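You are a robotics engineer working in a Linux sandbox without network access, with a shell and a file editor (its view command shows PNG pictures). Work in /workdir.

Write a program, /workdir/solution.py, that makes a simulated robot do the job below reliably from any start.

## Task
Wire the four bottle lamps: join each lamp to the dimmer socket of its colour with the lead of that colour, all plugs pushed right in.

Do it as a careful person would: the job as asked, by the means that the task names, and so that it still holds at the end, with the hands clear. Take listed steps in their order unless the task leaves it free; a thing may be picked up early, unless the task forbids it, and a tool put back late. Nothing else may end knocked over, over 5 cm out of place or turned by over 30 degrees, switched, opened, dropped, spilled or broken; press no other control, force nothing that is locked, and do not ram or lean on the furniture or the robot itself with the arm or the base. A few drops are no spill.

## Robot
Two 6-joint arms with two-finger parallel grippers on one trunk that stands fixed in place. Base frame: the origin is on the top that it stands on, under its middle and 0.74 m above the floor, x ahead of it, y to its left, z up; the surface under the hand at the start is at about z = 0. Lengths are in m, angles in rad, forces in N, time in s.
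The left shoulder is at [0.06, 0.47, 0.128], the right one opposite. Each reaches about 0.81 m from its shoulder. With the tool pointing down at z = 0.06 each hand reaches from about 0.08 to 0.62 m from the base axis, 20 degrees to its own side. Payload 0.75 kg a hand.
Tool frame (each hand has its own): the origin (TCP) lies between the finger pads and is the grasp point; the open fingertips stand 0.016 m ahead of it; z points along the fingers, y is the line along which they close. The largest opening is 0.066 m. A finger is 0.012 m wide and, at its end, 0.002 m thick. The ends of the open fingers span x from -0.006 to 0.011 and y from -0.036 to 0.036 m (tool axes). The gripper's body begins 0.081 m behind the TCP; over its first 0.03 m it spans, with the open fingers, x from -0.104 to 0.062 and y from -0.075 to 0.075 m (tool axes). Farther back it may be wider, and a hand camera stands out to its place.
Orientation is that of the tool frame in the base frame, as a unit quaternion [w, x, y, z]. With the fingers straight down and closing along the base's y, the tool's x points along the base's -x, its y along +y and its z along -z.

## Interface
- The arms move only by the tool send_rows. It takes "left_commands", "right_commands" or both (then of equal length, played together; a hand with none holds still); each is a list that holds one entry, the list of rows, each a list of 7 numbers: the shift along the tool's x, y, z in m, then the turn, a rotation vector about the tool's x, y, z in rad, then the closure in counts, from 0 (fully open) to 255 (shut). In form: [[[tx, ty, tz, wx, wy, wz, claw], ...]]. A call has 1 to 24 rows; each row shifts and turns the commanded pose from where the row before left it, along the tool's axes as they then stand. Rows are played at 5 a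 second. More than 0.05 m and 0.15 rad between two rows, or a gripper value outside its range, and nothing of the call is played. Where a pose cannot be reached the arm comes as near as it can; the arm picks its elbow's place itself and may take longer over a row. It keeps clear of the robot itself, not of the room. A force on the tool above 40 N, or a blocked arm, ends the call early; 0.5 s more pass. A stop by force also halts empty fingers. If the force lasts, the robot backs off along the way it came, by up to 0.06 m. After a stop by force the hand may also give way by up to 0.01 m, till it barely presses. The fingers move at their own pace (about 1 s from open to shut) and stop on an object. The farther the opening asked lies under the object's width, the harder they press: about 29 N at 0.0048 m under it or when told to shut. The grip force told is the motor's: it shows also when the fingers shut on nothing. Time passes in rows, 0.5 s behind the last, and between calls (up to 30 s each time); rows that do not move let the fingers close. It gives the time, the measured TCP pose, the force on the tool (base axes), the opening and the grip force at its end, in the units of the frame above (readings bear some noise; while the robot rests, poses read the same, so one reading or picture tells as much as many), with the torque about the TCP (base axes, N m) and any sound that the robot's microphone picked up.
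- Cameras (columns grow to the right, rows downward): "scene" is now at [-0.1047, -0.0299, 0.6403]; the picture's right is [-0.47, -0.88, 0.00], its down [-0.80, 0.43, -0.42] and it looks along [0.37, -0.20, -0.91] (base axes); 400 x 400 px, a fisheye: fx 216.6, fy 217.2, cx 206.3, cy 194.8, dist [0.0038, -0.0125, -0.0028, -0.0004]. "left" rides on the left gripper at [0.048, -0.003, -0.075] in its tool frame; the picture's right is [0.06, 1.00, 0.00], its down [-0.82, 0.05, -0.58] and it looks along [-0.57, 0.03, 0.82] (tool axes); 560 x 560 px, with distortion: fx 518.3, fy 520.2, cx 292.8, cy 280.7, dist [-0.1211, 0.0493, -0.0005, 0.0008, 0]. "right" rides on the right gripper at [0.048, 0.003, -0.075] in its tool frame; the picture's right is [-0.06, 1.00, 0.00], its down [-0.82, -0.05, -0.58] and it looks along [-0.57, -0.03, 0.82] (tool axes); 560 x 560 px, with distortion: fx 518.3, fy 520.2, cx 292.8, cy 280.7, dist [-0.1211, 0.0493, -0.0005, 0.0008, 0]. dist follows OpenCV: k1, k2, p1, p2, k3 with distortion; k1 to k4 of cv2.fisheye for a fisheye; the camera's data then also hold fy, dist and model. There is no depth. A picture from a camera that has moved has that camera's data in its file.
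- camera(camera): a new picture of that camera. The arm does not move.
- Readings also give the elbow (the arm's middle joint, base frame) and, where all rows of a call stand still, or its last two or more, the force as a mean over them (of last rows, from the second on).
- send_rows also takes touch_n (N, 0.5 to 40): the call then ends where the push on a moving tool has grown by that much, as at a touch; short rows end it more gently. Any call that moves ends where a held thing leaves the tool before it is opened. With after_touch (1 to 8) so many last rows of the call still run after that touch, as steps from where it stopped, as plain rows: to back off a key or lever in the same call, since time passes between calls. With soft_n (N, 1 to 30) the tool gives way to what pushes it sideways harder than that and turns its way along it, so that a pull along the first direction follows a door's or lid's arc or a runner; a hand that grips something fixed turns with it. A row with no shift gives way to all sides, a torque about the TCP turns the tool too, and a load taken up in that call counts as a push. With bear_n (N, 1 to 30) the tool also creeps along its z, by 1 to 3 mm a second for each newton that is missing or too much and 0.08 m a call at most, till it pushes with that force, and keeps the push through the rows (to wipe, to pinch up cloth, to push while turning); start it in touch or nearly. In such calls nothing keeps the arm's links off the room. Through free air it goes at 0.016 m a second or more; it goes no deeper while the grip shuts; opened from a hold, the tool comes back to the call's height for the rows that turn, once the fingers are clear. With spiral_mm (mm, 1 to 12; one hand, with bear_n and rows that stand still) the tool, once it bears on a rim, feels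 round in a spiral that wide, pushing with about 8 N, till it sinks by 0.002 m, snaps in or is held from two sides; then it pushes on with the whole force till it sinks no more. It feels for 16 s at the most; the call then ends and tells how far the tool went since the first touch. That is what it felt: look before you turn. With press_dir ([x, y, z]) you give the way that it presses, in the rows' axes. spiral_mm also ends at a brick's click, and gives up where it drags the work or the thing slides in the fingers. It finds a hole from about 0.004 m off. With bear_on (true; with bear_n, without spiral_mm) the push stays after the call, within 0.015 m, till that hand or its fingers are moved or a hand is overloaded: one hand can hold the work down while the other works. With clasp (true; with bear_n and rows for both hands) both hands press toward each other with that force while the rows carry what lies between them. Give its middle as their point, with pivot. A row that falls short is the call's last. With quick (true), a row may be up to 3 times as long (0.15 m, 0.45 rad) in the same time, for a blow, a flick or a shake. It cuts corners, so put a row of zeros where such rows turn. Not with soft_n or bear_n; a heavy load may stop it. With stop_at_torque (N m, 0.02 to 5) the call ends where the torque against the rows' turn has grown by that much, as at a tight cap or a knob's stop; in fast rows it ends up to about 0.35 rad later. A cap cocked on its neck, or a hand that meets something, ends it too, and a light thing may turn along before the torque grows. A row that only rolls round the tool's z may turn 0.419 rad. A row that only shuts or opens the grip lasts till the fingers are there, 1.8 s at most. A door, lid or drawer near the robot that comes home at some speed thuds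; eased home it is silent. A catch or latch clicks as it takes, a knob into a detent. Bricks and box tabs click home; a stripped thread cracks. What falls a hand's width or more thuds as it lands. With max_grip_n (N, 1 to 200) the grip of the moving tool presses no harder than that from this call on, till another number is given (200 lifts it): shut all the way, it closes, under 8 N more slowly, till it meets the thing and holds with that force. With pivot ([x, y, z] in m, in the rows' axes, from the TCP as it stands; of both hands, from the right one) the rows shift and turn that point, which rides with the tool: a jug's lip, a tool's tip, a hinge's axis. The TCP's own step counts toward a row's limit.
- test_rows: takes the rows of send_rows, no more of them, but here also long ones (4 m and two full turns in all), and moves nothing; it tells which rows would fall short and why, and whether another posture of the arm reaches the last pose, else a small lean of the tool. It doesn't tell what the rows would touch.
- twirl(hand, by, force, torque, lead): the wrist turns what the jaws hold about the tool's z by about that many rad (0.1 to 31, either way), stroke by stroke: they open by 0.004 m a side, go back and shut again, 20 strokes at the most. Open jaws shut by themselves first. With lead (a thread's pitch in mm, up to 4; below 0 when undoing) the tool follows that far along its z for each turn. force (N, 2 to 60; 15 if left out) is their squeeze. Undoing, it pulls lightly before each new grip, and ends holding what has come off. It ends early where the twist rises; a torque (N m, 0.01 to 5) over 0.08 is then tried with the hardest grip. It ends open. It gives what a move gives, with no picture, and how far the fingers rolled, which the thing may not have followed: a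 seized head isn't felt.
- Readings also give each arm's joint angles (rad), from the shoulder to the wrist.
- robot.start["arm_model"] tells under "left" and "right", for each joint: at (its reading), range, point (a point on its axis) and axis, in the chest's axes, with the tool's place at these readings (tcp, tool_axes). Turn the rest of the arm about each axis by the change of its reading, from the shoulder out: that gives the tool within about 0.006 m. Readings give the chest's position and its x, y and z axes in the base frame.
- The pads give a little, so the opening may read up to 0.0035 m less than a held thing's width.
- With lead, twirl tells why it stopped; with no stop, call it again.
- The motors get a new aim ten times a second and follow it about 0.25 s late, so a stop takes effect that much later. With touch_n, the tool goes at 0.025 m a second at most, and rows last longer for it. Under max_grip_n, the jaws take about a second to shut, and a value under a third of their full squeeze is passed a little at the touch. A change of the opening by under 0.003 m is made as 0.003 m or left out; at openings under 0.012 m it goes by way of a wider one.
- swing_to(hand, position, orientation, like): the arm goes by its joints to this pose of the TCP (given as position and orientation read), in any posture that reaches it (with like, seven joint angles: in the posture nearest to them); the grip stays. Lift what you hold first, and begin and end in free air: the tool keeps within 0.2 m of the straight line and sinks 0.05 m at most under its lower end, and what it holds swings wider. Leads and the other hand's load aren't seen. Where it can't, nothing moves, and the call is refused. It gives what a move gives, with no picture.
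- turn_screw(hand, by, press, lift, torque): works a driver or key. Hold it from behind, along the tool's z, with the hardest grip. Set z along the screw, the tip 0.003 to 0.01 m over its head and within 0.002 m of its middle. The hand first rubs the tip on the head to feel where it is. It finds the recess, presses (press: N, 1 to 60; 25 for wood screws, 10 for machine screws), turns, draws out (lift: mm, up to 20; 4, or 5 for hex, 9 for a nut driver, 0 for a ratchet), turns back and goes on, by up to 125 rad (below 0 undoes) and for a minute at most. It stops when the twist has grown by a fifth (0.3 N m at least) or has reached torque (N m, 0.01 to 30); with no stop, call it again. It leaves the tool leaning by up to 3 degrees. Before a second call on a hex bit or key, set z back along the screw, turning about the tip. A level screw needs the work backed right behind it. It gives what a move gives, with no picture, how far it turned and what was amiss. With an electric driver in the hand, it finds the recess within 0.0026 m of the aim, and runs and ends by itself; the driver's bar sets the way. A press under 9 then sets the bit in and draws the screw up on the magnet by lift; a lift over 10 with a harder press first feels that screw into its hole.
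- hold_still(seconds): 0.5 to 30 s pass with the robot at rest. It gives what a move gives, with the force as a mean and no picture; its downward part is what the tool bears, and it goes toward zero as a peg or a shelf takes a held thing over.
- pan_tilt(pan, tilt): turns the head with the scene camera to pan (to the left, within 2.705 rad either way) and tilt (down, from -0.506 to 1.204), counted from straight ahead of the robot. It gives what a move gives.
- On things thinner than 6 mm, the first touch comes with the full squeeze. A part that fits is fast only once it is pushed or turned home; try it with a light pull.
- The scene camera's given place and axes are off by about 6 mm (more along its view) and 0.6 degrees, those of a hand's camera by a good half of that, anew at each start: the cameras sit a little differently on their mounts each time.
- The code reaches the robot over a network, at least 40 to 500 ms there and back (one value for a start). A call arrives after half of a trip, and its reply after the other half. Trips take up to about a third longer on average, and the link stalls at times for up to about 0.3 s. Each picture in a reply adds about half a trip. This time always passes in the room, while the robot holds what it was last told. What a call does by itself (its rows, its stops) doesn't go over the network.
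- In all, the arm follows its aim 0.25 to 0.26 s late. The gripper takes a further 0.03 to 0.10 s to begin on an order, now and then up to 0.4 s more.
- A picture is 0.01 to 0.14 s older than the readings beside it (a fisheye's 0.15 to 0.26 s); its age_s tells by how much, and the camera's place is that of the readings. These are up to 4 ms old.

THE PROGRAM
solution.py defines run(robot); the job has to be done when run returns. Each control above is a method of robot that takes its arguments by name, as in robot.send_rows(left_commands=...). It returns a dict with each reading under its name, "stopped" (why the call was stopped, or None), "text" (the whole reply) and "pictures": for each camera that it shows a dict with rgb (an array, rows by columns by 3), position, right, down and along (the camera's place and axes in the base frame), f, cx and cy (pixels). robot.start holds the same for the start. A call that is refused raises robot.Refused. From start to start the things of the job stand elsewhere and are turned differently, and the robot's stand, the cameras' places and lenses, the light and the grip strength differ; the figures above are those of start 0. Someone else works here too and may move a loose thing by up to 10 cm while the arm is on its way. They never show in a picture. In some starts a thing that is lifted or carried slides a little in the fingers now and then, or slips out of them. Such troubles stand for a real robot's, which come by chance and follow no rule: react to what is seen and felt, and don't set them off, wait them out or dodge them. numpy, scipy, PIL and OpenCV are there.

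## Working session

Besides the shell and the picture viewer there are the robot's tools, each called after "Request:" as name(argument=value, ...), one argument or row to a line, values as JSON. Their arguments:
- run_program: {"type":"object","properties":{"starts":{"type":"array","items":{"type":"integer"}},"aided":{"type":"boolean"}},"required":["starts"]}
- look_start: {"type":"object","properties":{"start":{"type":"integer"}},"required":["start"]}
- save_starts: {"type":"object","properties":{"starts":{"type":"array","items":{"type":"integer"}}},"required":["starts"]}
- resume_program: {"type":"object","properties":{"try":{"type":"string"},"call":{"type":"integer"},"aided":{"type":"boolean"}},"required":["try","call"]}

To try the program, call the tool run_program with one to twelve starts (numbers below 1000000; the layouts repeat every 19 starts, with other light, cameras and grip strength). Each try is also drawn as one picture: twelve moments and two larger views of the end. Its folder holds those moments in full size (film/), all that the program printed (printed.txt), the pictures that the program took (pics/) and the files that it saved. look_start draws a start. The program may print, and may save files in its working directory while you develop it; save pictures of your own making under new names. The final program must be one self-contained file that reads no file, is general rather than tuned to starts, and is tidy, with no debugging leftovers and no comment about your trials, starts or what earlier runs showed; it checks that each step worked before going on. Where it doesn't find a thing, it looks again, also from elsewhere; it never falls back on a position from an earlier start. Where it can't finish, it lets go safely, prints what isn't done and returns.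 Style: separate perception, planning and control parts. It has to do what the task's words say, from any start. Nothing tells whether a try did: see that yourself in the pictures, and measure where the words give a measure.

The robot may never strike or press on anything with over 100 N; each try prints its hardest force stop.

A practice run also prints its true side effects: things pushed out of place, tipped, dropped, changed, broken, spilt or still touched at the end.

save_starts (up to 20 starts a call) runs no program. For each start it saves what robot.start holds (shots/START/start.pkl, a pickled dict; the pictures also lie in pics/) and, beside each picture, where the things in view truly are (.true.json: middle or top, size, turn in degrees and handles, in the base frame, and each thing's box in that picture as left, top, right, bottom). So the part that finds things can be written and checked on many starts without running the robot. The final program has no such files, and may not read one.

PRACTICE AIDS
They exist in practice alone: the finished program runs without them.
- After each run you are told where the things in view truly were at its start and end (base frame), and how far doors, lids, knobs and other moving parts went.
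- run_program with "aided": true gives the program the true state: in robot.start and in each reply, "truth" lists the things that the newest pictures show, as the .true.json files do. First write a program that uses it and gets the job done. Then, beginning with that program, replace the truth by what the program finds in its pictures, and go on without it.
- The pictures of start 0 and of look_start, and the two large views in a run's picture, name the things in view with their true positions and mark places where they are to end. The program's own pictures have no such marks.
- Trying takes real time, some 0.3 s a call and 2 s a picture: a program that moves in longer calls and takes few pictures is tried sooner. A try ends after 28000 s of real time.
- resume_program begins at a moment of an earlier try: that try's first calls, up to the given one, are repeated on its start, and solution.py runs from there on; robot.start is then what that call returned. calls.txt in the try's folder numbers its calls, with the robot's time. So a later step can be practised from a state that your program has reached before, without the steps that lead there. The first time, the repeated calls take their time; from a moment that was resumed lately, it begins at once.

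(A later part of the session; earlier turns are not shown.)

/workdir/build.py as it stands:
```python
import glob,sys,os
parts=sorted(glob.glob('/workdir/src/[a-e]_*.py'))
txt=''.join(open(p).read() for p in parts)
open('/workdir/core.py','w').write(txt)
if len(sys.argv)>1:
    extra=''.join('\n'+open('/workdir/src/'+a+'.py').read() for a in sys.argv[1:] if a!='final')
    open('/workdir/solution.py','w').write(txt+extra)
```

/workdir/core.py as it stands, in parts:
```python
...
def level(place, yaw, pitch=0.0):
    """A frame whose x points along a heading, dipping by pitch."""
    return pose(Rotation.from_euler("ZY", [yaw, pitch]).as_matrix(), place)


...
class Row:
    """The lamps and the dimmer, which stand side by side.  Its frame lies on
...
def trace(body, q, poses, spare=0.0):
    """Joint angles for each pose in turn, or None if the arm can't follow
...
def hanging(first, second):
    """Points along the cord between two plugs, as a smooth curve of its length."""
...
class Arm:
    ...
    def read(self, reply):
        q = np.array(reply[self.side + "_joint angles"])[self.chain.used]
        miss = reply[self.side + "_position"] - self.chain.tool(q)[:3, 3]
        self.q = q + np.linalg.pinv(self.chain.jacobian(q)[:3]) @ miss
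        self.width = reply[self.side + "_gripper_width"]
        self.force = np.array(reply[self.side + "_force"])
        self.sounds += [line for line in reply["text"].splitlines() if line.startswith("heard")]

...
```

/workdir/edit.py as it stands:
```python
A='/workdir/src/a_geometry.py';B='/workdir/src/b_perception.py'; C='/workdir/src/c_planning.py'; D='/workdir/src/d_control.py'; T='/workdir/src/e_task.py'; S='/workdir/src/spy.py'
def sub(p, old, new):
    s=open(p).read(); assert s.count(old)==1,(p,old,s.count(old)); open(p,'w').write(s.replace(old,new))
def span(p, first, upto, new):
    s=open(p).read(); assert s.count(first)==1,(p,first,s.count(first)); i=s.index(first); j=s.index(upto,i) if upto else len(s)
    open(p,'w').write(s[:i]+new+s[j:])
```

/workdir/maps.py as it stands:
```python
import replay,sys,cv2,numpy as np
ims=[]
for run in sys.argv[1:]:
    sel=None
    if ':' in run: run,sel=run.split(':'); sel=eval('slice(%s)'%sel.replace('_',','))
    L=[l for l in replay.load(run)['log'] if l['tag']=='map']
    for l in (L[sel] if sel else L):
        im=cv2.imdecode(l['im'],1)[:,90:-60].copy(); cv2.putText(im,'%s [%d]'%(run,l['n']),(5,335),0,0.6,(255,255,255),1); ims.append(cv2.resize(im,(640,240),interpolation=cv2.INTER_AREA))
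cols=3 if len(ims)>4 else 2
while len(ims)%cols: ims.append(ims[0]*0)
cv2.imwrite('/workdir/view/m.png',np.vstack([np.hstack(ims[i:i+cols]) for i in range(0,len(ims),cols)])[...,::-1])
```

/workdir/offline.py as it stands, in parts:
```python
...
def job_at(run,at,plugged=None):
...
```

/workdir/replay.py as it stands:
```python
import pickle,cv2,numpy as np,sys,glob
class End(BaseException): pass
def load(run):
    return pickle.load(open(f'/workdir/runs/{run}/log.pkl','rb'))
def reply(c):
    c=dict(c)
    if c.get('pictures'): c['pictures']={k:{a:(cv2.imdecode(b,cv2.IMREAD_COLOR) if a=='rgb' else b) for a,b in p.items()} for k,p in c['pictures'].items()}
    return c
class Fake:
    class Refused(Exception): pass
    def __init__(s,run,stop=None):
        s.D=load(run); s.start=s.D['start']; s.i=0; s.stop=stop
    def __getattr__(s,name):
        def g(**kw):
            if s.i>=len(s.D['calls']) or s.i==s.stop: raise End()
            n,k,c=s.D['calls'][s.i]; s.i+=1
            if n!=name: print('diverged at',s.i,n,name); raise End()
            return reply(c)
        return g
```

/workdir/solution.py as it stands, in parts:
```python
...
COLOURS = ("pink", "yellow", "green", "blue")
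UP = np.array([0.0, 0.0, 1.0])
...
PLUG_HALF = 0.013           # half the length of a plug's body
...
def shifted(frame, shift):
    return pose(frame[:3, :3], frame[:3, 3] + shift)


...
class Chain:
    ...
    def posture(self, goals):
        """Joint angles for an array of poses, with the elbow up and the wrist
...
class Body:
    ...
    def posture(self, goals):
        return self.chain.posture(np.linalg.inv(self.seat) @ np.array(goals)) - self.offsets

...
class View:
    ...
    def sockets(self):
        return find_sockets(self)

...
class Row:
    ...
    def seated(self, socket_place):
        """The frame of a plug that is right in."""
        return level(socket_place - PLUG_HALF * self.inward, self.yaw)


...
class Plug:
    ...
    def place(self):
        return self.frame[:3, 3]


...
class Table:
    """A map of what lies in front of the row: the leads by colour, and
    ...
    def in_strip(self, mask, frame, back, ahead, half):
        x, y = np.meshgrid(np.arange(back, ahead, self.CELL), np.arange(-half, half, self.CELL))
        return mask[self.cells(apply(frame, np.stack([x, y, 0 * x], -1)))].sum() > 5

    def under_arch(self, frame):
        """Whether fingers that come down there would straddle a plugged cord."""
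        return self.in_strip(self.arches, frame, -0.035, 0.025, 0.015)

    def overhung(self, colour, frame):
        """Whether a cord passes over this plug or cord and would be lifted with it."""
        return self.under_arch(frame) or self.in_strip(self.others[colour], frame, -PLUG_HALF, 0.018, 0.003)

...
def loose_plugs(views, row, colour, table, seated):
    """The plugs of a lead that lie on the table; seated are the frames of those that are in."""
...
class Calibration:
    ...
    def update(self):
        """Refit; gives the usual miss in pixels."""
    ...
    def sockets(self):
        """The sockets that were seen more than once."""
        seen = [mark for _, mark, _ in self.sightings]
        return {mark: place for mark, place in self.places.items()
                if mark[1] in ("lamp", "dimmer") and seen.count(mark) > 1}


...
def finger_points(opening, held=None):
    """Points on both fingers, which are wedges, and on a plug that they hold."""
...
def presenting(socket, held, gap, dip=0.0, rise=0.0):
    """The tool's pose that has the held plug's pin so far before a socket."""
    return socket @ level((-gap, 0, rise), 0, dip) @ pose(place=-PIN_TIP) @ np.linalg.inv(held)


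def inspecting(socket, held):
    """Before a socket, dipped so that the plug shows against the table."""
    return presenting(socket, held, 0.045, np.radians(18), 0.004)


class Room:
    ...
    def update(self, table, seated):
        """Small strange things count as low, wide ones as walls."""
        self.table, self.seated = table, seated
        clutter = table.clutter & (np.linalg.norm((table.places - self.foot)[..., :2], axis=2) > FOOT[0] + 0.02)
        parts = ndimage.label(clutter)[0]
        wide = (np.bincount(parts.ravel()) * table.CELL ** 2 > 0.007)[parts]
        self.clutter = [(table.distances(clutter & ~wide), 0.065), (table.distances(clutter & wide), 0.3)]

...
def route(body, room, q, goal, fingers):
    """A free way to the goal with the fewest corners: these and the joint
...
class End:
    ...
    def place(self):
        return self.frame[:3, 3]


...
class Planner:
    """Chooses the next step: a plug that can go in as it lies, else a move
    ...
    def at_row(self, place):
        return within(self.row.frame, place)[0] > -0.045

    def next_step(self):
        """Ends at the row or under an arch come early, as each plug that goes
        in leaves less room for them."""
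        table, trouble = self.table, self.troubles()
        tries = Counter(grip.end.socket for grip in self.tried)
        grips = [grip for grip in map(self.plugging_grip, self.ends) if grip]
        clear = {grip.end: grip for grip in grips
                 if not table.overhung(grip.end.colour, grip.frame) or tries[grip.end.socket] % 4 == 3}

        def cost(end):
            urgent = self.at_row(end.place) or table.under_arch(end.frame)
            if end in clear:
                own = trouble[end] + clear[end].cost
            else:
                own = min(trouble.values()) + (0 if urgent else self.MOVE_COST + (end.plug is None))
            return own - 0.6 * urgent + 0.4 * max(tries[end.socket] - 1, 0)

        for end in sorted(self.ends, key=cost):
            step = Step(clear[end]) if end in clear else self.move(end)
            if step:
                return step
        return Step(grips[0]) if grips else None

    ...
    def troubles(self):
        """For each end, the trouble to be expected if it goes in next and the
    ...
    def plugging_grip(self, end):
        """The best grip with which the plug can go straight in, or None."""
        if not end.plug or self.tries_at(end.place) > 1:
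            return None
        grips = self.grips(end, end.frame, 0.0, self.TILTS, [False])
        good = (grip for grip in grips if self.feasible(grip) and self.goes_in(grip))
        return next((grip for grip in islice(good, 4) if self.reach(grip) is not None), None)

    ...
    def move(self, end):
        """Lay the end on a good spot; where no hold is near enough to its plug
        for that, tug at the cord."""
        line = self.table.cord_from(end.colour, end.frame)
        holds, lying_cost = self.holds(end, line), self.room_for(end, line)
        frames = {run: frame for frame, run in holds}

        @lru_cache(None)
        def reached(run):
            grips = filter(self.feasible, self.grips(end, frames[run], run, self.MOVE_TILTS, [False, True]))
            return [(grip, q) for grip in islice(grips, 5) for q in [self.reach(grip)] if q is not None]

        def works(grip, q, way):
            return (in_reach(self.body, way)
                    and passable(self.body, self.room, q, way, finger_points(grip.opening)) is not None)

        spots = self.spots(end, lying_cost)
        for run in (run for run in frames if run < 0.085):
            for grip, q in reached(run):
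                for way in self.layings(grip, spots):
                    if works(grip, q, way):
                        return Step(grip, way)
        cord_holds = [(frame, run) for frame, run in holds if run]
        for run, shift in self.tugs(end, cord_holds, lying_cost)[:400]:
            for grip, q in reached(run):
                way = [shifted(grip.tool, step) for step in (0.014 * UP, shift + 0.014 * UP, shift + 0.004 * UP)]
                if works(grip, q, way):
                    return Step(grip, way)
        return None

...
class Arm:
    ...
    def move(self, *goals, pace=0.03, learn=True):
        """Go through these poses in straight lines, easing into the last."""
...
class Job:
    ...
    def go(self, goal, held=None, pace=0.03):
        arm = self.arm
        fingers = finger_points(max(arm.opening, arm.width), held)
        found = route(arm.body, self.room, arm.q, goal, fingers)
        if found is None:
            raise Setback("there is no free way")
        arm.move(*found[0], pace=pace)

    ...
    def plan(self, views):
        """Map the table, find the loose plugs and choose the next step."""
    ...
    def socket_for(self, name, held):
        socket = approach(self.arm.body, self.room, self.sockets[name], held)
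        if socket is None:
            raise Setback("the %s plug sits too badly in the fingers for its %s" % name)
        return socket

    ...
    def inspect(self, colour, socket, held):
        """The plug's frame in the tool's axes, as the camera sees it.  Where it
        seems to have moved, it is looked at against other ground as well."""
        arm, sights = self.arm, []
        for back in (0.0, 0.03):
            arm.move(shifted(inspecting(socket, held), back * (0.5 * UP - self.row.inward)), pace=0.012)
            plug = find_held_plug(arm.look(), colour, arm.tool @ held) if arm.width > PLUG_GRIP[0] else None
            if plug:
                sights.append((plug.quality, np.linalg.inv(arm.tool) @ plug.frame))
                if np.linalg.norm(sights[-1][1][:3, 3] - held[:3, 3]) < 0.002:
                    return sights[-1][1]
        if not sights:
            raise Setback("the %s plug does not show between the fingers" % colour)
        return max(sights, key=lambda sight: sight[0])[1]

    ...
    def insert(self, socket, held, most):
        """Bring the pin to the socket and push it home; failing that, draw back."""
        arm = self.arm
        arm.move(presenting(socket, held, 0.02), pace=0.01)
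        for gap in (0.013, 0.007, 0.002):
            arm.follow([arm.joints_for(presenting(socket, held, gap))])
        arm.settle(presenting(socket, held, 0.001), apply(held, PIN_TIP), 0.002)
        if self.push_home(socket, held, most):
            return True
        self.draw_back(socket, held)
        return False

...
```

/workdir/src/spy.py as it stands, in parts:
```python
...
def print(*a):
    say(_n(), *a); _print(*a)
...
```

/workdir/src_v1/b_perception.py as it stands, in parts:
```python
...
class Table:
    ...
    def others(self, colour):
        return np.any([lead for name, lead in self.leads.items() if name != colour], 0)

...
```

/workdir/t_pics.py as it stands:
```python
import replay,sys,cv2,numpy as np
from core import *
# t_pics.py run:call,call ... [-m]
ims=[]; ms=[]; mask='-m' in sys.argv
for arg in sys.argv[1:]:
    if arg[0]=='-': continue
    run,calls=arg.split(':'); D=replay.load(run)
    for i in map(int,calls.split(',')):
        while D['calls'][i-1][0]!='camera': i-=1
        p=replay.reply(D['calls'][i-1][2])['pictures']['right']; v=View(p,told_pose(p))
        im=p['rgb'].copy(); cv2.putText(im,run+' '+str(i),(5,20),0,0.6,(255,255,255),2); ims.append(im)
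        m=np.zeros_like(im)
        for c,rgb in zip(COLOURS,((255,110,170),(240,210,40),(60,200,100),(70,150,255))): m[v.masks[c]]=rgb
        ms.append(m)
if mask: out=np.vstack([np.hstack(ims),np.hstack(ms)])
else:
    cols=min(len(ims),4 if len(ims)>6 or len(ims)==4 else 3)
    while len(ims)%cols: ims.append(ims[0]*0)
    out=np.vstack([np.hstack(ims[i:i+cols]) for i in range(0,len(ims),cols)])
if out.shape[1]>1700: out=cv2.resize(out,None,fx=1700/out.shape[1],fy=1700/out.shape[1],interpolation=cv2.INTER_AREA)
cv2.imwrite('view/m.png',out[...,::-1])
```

View /workdir/view/m1.png

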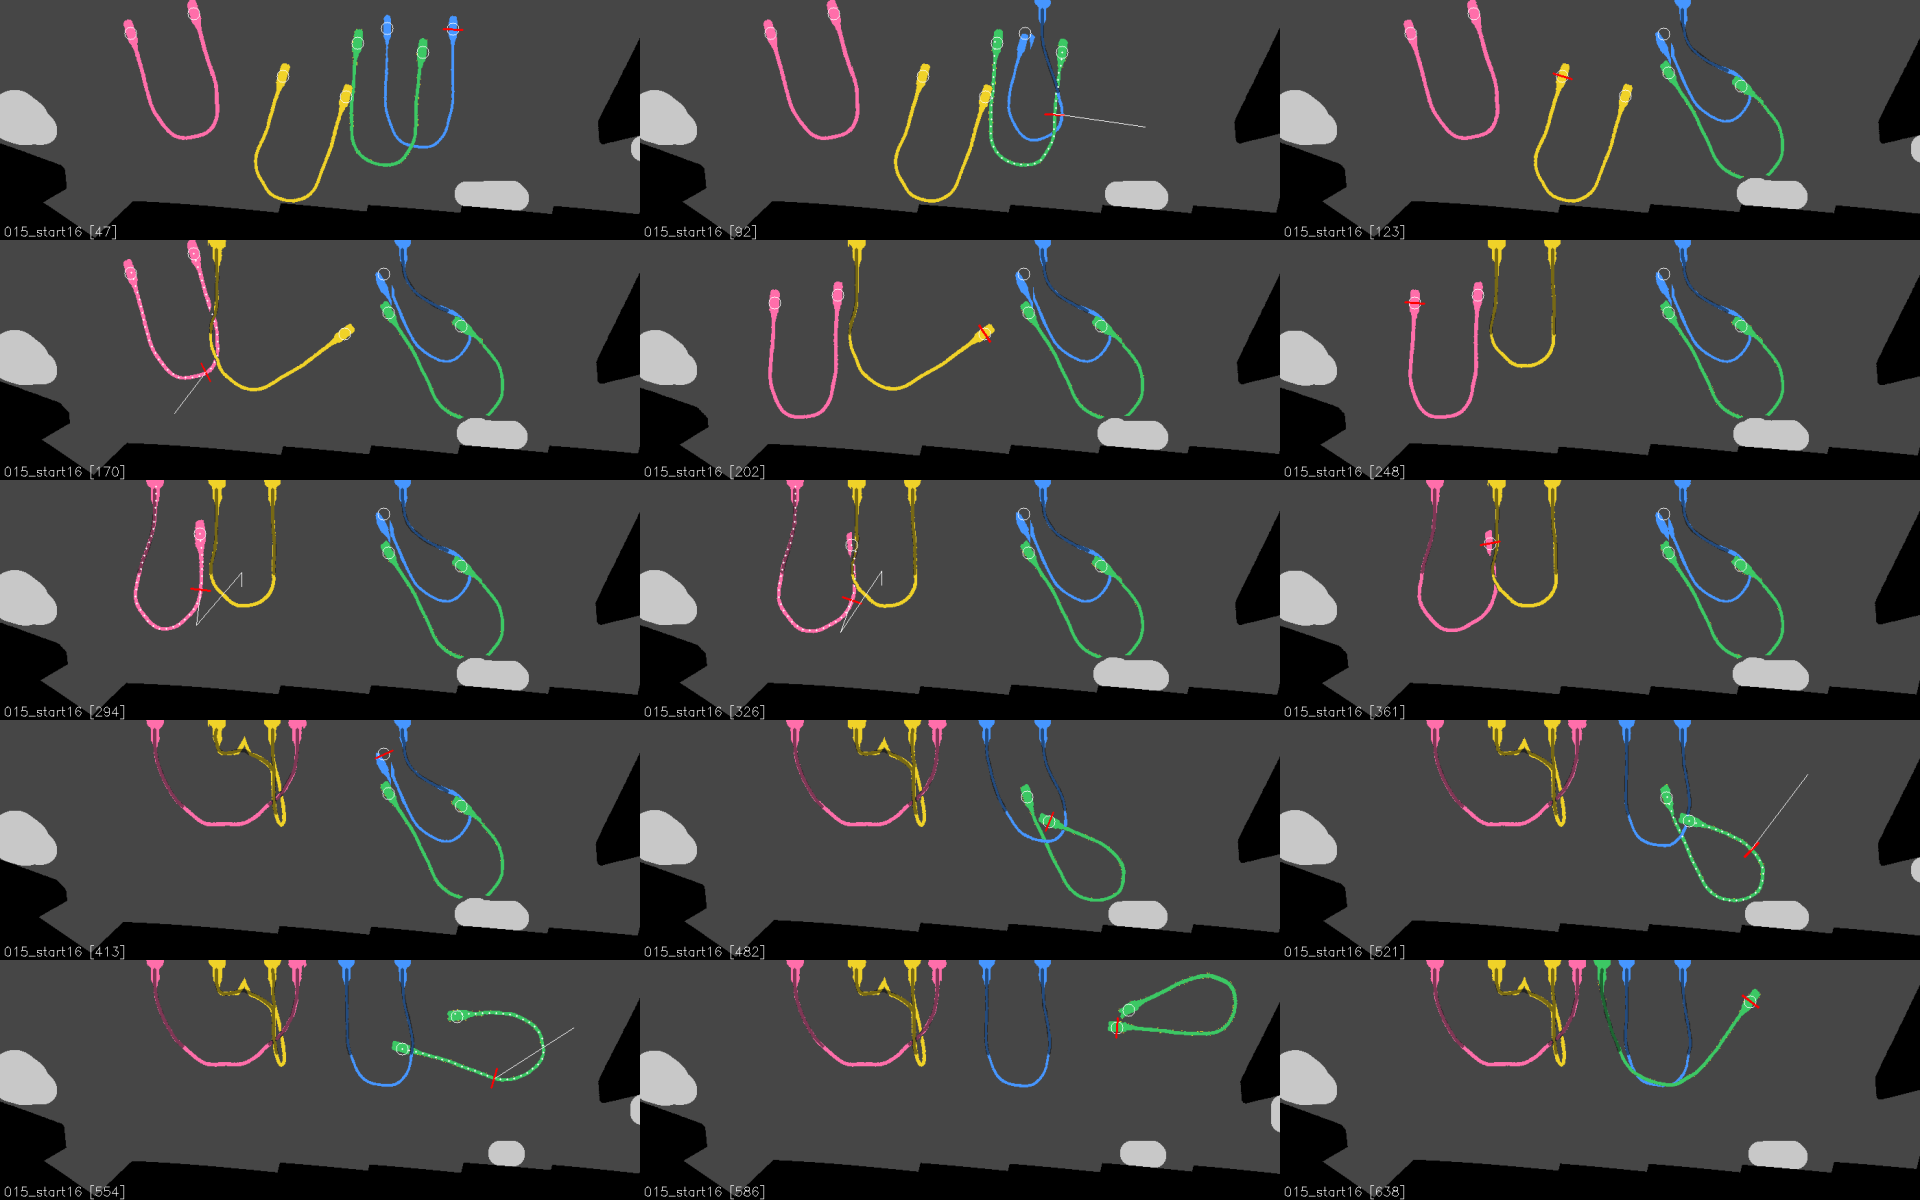

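View /workdir/view/m.png

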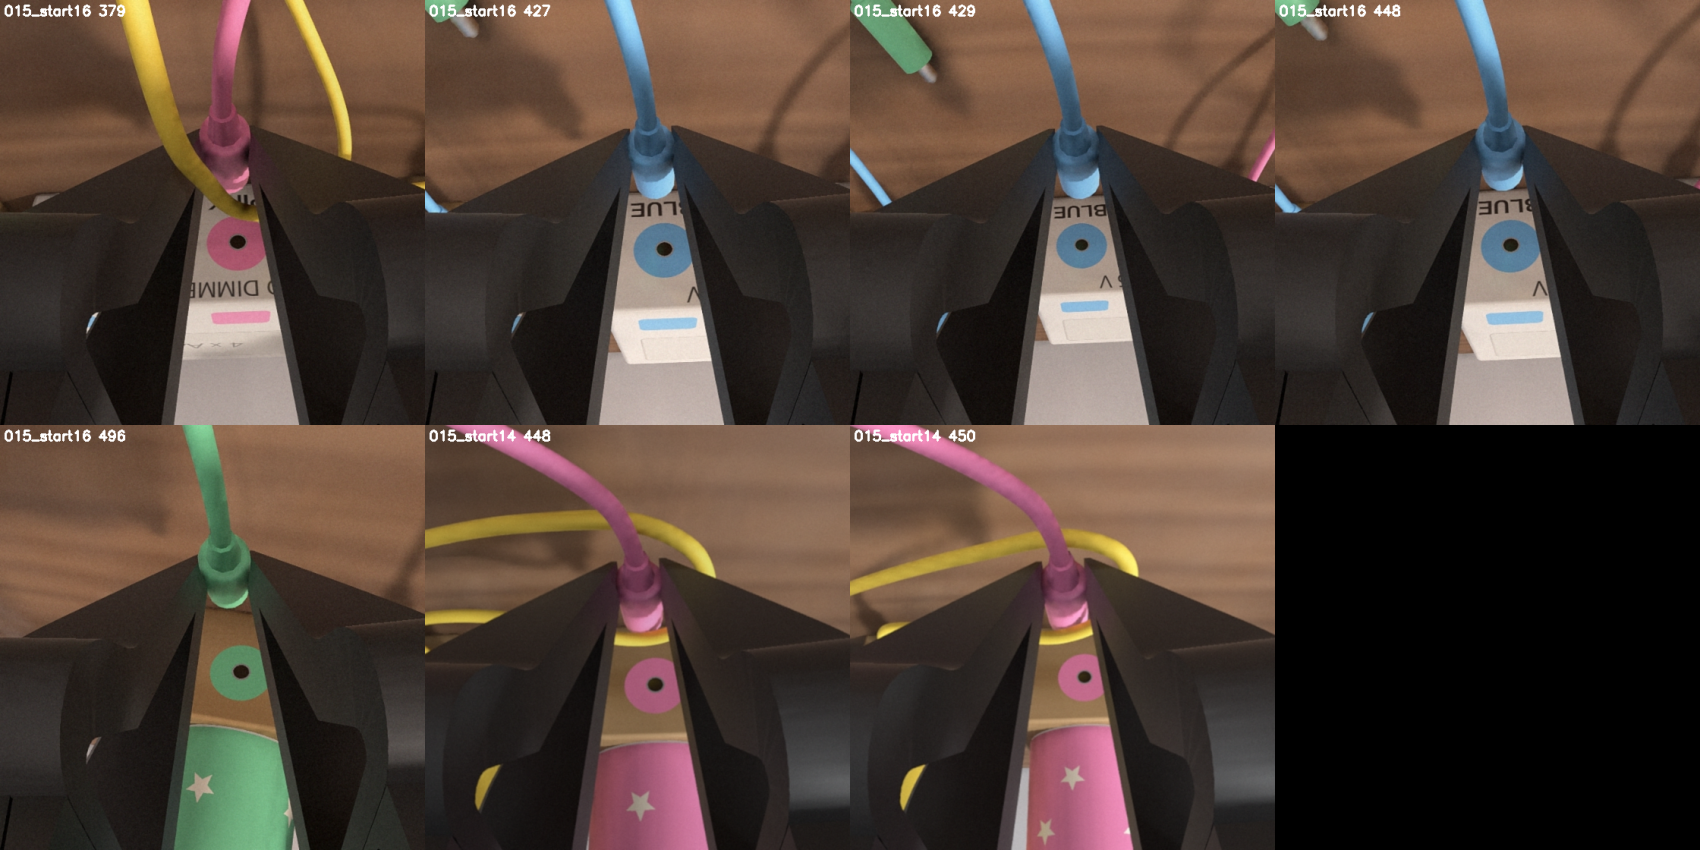

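```bash
cd /workdir && cat > t_why.py <<'E'
import offline,sys,builtins
from solution import *
import solution as S
P=builtins.print
def planner(run,at):
    job=offline.job_at(run,at); seated={c:[job.row.seated(job.sockets[n]) for n in job.plugged if n[0]==c] for c in COLOURS}
    table=Table(job.views,job.row,job.fingers,seated); job.room.update(table,sum(seated.values(),[]))
    plugs={c:loose_plugs(job.views,job.row,c,table,seated[c]) for c in COLOURS}
    return job,Planner(job.arm.body,job.arm.q,job.room,job.sockets,job.plugged,plugs,[])
if __name__=='__main__':
  for at in sys.argv[2:]:
    job,pl=planner(sys.argv[1],int(at)); tr=pl.troubles(); P(at)
    for e in pl.ends:
        g=pl.plugging_grip(e)
        P('  ',e.socket,(e.place[:2]*1000).round(),'trouble %.2f'%tr[e],'grip',g and ('%.2f tilt %.0f'%(g.cost,np.degrees(g.tilt))),'over',pl.table.overhung(e.colour,e.frame),'row',pl.at_row(e.place))
E
python3 t_why.py 015_start16 47 92 123 202 248
```

```text
47
   ('pink', 'dimmer') [417. -56.] trouble 3.12 grip 0.00 tilt 40 over False row True
   ('pink', 'lamp') [392.  37.] trouble 2.22 grip 0.00 tilt 40 over False row False
   ('yellow', 'dimmer') [ 293. -273.] trouble 3.23 grip 0.40 tilt 40 over False row False
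   ('yellow', 'lamp') [ 325. -182.] trouble 2.12 grip 0.00 tilt 40 over False row False
   ('green', 'lamp') [ 352. -387.] trouble 3.13 grip 0.40 tilt 40 over False row False
   ('green', 'dimmer') [ 369. -293.] trouble 3.12 grip 0.50 tilt 40 over False row False
   ('blue', 'lamp') [ 383. -432.] trouble 2.25 grip 0.10 tilt 40 over False row True
   ('blue', 'dimmer') [ 388. -337.] trouble 3.60 grip 0.00 tilt 40 over False row True
92
   ('pink', 'dimmer') [417. -56.] trouble 3.45 grip 0.00 tilt 40 over False row True
   ('pink', 'lamp') [392.  37.] trouble 2.55 grip 0.00 tilt 40 over False row False
   ('yellow', 'dimmer') [ 293. -273.] trouble 3.34 grip 0.40 tilt 40 over False row False
   ('yellow', 'lamp') [ 325. -182.] trouble 2.35 grip 0.00 tilt 40 over False row False
   ('green', 'lamp') [ 352. -387.] trouble 3.62 grip 0.30 tilt 40 over True row False
   ('green', 'dimmer') [ 369. -293.] trouble 3.28 grip 0.10 tilt 40 over False row False
   ('blue', 'dimmer') [ 381. -333.] trouble 3.47 grip 0.00 tilt 40 over False row False
123
   ('pink', 'dimmer') [417. -56.] trouble 2.62 grip 0.00 tilt 40 over False row True
   ('pink', 'lamp') [392.  37.] trouble 1.72 grip 0.00 tilt 40 over False row False
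   ('yellow', 'dimmer') [ 293. -273.] trouble 2.32 grip 0.00 tilt 40 over False row False
   ('yellow', 'lamp') [ 325. -182.] trouble 1.52 grip 0.00 tilt 40 over False row False
   ('green', 'lamp') [ 302. -442.] trouble 3.72 grip 1.00 tilt 40 over False row False
   ('green', 'dimmer') [ 324. -336.] trouble 3.32 grip 0.32 tilt 20 over False row False
   ('blue', 'dimmer') [ 380. -332.] trouble 2.42 grip 0.31 tilt 40 over False row False
202
   ('pink', 'dimmer') [359. -60.] trouble 1.38 grip 0.00 tilt 40 over False row False
   ('pink', 'lamp') [350.  33.] trouble 1.19 grip 0.00 tilt 40 over False row False
   ('yellow', 'dimmer') [ 297. -272.] trouble 0.99 grip 0.00 tilt 40 over False row False
   ('green', 'lamp') [ 302. -442.] trouble 3.19 grip 1.00 tilt 40 over False row False
   ('green', 'dimmer') [ 324. -337.] trouble 2.90 grip 1.00 tilt 20 over False row False
   ('blue', 'dimmer') [ 380. -332.] trouble 1.98 grip None over False row False
248
   ('pink', 'dimmer') [358. -59.] trouble 3.31 grip 0.00 tilt 40 over False row False
   ('pink', 'lamp') [350.  33.] trouble 3.31 grip 0.00 tilt 40 over False row False
   ('green', 'lamp') [ 302. -442.] trouble 4.31 grip 0.97 tilt 40 over False row False
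   ('green', 'dimmer') [ 324. -337.] trouble 3.48 grip 0.10 tilt 20 over False row False
   ('blue', 'dimmer') [ 380. -332.] trouble 3.21 grip None over False row False
```

```bash
cd /workdir && cat > t_vict.py <<'E'
import re,sys,glob,numpy as np
from core import *
# from traces only: predicted gap of loose plugs from the cord after a plug step against what the next survey said
rows=[]
for f in sorted(glob.glob('runs/01[3-9]_*/trace.txt')):
    L=open(f).read().splitlines(); so=[l for l in L if l.startswith('  sockets')]
    if not so: continue
    S={m[0]:np.array([float(m[1]),float(m[2])])/1000 for m in re.findall(r'(\w\w) (-?[\d.]+),(-?[\d.]+)',so[0])}
    import pickle,replay
    cal=[l for l in replay.load(f.split('/')[1])['log'] if l['tag']=='cal'][-1]['places']
    P={k[0][0]+k[1][0]:v for k,v in cal.items() if k[1] in('lamp','dimmer')}
    row=Row(np.array([v for k,v in P.items() if k[1]=='l']),np.array([0.06,-0.47,0]))
    surveys=[]
    for i,l in enumerate(L):
        if ' ends ' in l:
            E={m[0]:level((int(m[1])/1000,int(m[2])/1000,0.006),np.radians(float(m[3]) if m[3]!='?' else 0)) for m in re.findall(r'(\w\w)\((-?\d+),(-?\d+),(-?\d+|\?)\)',l)}
            surveys.append((l.split()[0],E,l.split('under:')[1].split() if 'under:' in l else [],L[i+1].split()))
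    for (n,E,U,st),(n2,E2,U2,_) in zip(surveys,surveys[1:]):
        if st[0]!='STEP' or st[3]!='plug': continue
        k=st[1][0]+st[2][0]; o=k[0]+('l' if k[1]=='d' else 'd')
        if k in E2: continue
        cord=hanging(row.seated(P[k]),E[o] if o in E else row.seated(P[o]))
        for e,fr in E.items():
            if e[0]==k[0] or e not in E2: continue
            d=np.linalg.norm((cord-fr[:3,3])[:,:2],axis=1); moved=np.linalg.norm(E2[e][:3,3]-fr[:3,3])
            if d.min()<0.04 or (e in U2 and e not in U): rows.append((d.min(),'%s %s %s->%s gap %.0f at %.2f %s moved %.0f %s'%(f.split('/')[1],n,k,e,d.min()*1000,d.argmin()/60,'first' if o in E else 'second',moved*1000,'UNDER'+('(was)' if e in U else '') if e in U2 else '')))
for _,r in sorted(rows): print(r)
E
python3 t_vict.py
```

```text
013_start6 [47] pd->yd gap 4 at 0.17 first moved 41 UNDER
013_start4 [336] pd->yl gap 5 at 0.13 second moved 134 
013_start5 [48] pd->yd gap 12 at 0.13 first moved 0 UNDER
015_start14 [214] bl->gd gap 12 at 0.08 first moved 1 UNDER
013_start7 [93] yd->pd gap 14 at 0.90 second moved 20 UNDER(was)
015_start16 [413] bd->gd gap 15 at 0.83 second moved 6 
013_start11 [192] gd->yd gap 16 at 0.28 first moved 1 
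013_start11 [282] pd->yl gap 16 at 0.18 first moved 1 UNDER
013_start5 [273] pl->yd gap 18 at 0.83 second moved 0 UNDER(was)
015_start17 [170] yd->pd gap 19 at 0.88 second moved 0 UNDER
015_start13 [74] bl->gd gap 20 at 0.20 first moved 1 UNDER
014_start13 [76] bl->gd gap 20 at 0.20 first moved 1 UNDER
015_start17 [79] yl->pd gap 23 at 0.12 first moved 1 
013_start11 [93] bd->yd gap 23 at 0.13 second moved 0 
015_start14 [91] yd->pl gap 24 at 0.80 first moved 13 
013_start4 [184] gd->bl gap 25 at 0.93 second moved 1 UNDER
013_start4 [139] gl->bl gap 26 at 0.03 first moved 1 
013_start7 [139] bd->gd gap 26 at 0.18 first moved 7 
013_start6 [181] bd->gd gap 28 at 0.13 first moved 1 
015_start18 [172] gd->bl gap 29 at 0.37 first moved 0 
015_start16 [202] yd->pd gap 29 at 0.88 second moved 1 
015_start16 [47] bl->gl gap 30 at 0.08 first moved 0 UNDER
015_start14 [46] pd->bd gap 30 at 0.15 first moved 55 
015_start14 [294] bd->gd gap 30 at 0.87 second moved 5 
015_start15 [47] pd->yl gap 30 at 0.22 first moved 0 UNDER
014_start13 [152] bd->gd gap 32 at 0.65 second moved 1 
015_start16 [123] yl->pd gap 33 at 0.02 first moved 0 
015_start17 [280] gd->bd gap 33 at 0.20 second moved 0 
014_start9 [162] yl->pd gap 33 at 0.25 second moved 0 
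015_start17 [79] yl->bd gap 35 at 0.83 first moved 2 
013_start9 [236] pl->yd gap 35 at 0.97 second moved 1 
015_start14 [138] yl->pl gap 36 at 0.18 second moved 10 UNDER
013_start9 [190] pd->yd gap 36 at 0.02 first moved 1 
013_start7 [45] yl->pd gap 36 at 0.15 first moved 43 UNDER
014_start12 [160] bd->gd gap 37 at 0.90 second moved 0 
015_start18 [255] gl->bd gap 37 at 0.77 second moved 1 
014_start12 [113] bl->gd gap 37 at 0.08 first moved 0 
015_start18 [81] yd->pd gap 39 at 0.98 first moved 1 
013_start11 [237] gl->yd gap 40 at 0.73 second moved 1 
015_start18 [172] gd->bd gap 49 at 0.23 first moved 0 UNDER
015_start17 [170] yd->bd gap 66 at 0.17 second moved 68 UNDER
```

```bash
cd /workdir && python3 - <<'E'
from edit import *
sub(C,"for run in (run for run in frames if run < 0.085):","for run in (run for run in frames if run < 0.065):")
sub(T,"        arm.move(presenting(socket, held, 0.02), pace=0.01)\n","        self.go(presenting(socket, held, 0.02), held, pace=0.01)\n")
sub(T,"            arm.move(shifted(inspecting(socket, held), back * (0.5 * UP - self.row.inward)), pace=0.012)\n","            self.go(shifted(inspecting(socket, held), back * (0.5 * UP - self.row.inward)), held, pace=0.012)\n")
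sub(B,'''    def under_arch(self, frame):
        """Whether fingers that come down there would straddle a plugged cord."""
        return self.in_strip(self.arches, frame, -0.035, 0.025, 0.015)
''','''    def near_arch(self, frame, half):
        """Whether a plugged cord stands high within so far beside a plug or cord."""
        return self.in_strip(self.arches, frame, -0.035, 0.025, half)
''')
sub(B,"return self.under_arch(frame) or self.in_strip(self.others[colour], frame, -PLUG_HALF, 0.018, 0.003)","return self.near_arch(frame, 0.015) or self.in_strip(self.others[colour], frame, -PLUG_HALF, 0.023, 0.003)")
sub(C,"table.under_arch(end.frame)","table.near_arch(end.frame, 0.024)")
sub(C,"Ends at the row or under an arch come early","Ends at the row or by an arch come early")
E
python3 build.py dev spy; python3 - <<'E'
import offline,replay,builtins
from solution import *
P=builtins.print
job=offline.job_at('015_start16',482); D=replay.load('015_start16'); arm=job.arm
job.plan(job.views)
arm.read(D['calls'][494][2]); P(arm.q,D['calls'][495][0])
l=[l for l in D['log'] if l['tag']=='inhand']; 
calls=[i for i,x in enumerate(D['log']) if x['tag']=='call' and x['n']==496][0]
l=D['log'][calls+1]; held=np.linalg.inv(l['camera']@np.linalg.inv(arm.body.mount))@l['frame']
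so=job.socket_for(('green','lamp'),held); P('roll',np.degrees(np.arcsin(so[2,1])))
g=presenting(so,held,0.02); P(arm.body.posture([g]))
r=route(arm.body,job.room,arm.q,g,finger_points(0.011,held)); P(r and [w[:3,3] for w in r[0]])
E
python3 offline.py 015_start16 170 202 248 294 326 521 554; python3 offline.py 015_start14 432 | head -2;  python3 offline.py 015_start16 294 326 521 >/dev/null
```

```text
[ 0.3  -0.18  2.46 -0.46  0.67  0.7 ] camera
roll 0.0
[[ 0.16 -0.17  2.74 -2.49  0.3   2.73]]
[array([ 0.37, -0.45,  0.08]), array([ 0.37, -0.45,  0.04])]
[170] ends pd(417,-56,15) pl(393,37,15) yd(297,-272,-55) gl(302,-442,50) gd(324,-336,32) bd(380,-332,22) under:
  STEP pink dimmer MOVE run 0.19 open 18 tilt 15 flip 1 cost 0.00 turn 0 [0. 0.] [244.8 -58.2] -> [187.7 -11.2]
t 4.1
[202] ends pd(359,-60,-5) pl(350,33,-4) yd(297,-272,-56) gl(302,-442,50) gd(324,-337,32) bd(380,-332,22) under:
  STEP pink dimmer plug run 0.00 open 26 tilt 40 flip 0 cost 0.00 turn 0 [-2.  0.] [358.5 -59.5]
t 3.2
[248] ends pd(358,-59,-5) pl(350,33,-5) gl(302,-442,50) gd(324,-337,31) bd(380,-332,22) under:
  STEP pink dimmer plug run 0.00 open 26 tilt 40 flip 0 cost 0.00 turn 0 [-2.  0.] [358.2 -59.4]
t 4.0
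[294] ends pd(360,-63,3) gl(302,-442,50) gd(324,-336,31) bd(380,-332,22) under: pd
  STEP pink dimmer MOVE run 0.08 open 18 tilt 15 flip 0 cost 0.00 turn 0 [0. 0.] [280.7 -61.1] -> [242.1   4. ]
t 4.9
[326] ends pd(344,-79,5) gl(303,-442,51) gd(325,-337,31) bd(380,-332,22) under: pd
  STEP pink dimmer MOVE run 0.09 open 18 tilt 15 flip 1 cost 0.00 turn 0 [0. 0.] [257.2 -73.3] -> [205.7  17.1]
t 3.9
[521] ends gl(283,-366,71) gd(318,-334,18) under: gl
  STEP green lamp MOVE run 0.10 open 25 tilt 15 flip 1 cost 0.30 turn 24 [0. 0.] [ 239.9 -455.1] -> [ 343.8 -540.8]
t 4.1
[554] ends gl(345,-437,93) gd(301,-356,74) under: gd
  STEP green dimmer MOVE run 0.14 open 18 tilt 15 flip 0 cost 0.00 turn 0 [0. 0.] [ 255.6 -488.8] -> [ 322.8 -606.8]
t 4.7
[432] ends pl(261,-85,66) under:
  STEP pink lamp plug run 0.00 open 28 tilt 40 flip 0 cost 0.69 turn 24 [-5.9 -2.5] [261.1 -85.2]
```

```bash
cd /workdir && python3 maps.py 015_start14 && cp view/m.png view/m1.png; python3 t_pics.py 015_start14:437,480,522; python3 - <<'E'
import cv2,numpy as np
a=cv2.imread('/workdir/view/m1.png'); b=cv2.imread('/workdir/view/m.png'); b=cv2.resize(b,None,fx=0.8,fy=0.8)
b=np.pad(b,((0,0),(0,a.shape[1]-b.shape[1]),(0,0))); cv2.imwrite('/workdir/view/m.png',np.vstack([a,b]))
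E
```

```text
(no output)
```

View /workdir/view/m.png

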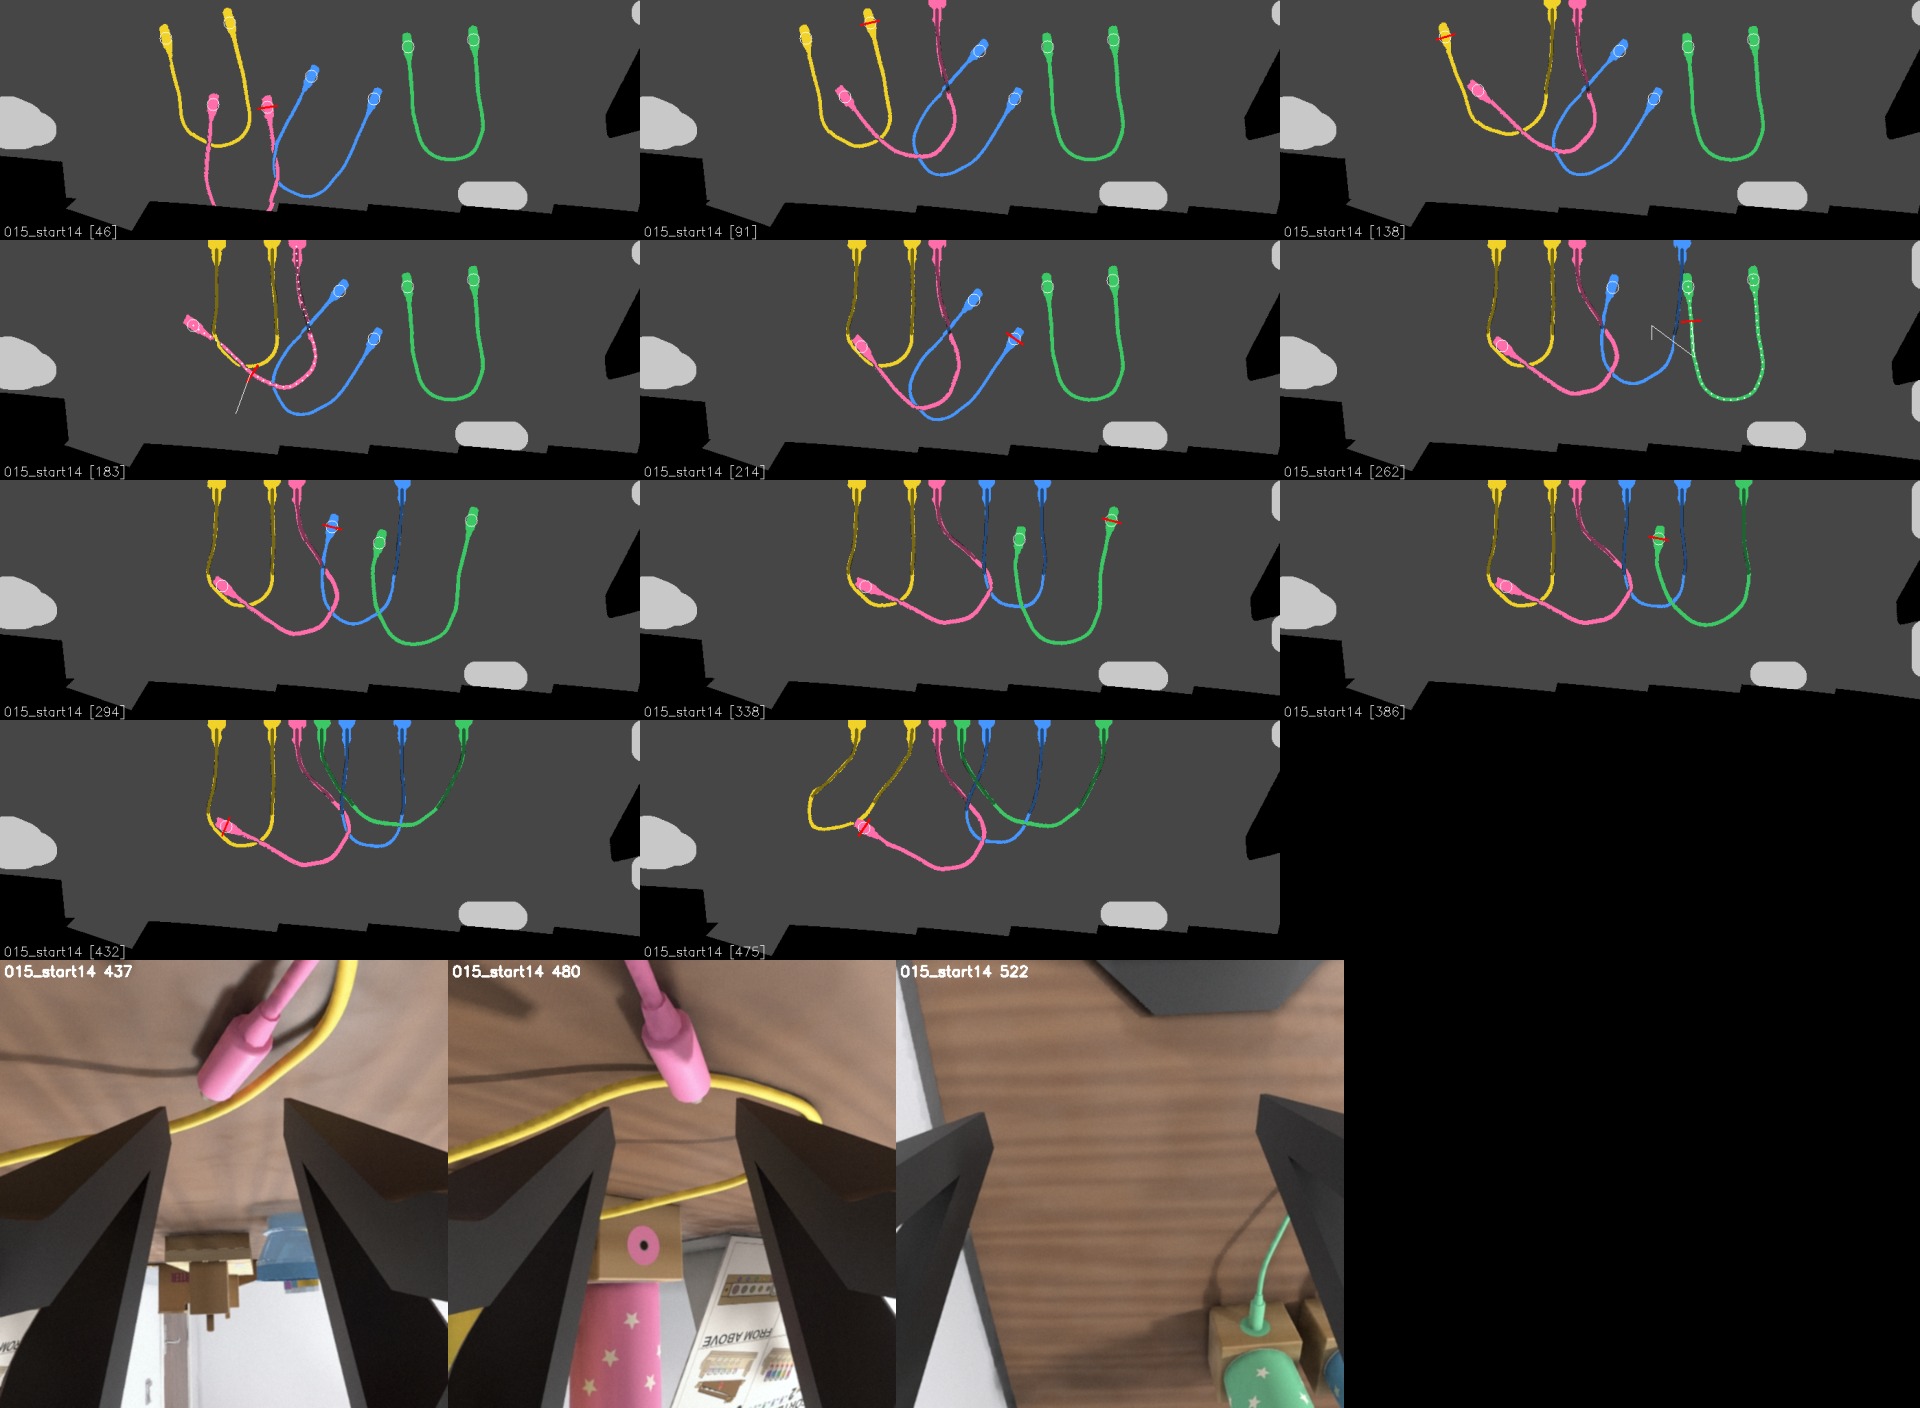

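```bash
cd /workdir && python3 - <<'E'
from edit import *
sub(B,"-PLUG_HALF, 0.023, 0.003)","-PLUG_HALF, 0.026, 0.0045)")
E
python3 build.py dev spy; python3 offline.py 015_start14 432 475 | grep -v "^t"; cp -r src src_v3
```

```text
[432] ends pl(261,-85,66) under: pl
  STEP pink lamp MOVE run 0.04 open 12 tilt 15 flip 0 cost 0.30 turn 0 [ 0.  -2.8] [ 246.4 -120.3] -> [ 261.  -107.6]
[475] ends pl(259,-83,56) under:
  STEP pink lamp plug run 0.00 open 30 tilt 40 flip 0 cost 0.10 turn -12 [-2.  0.] [259.1 -83. ]
```

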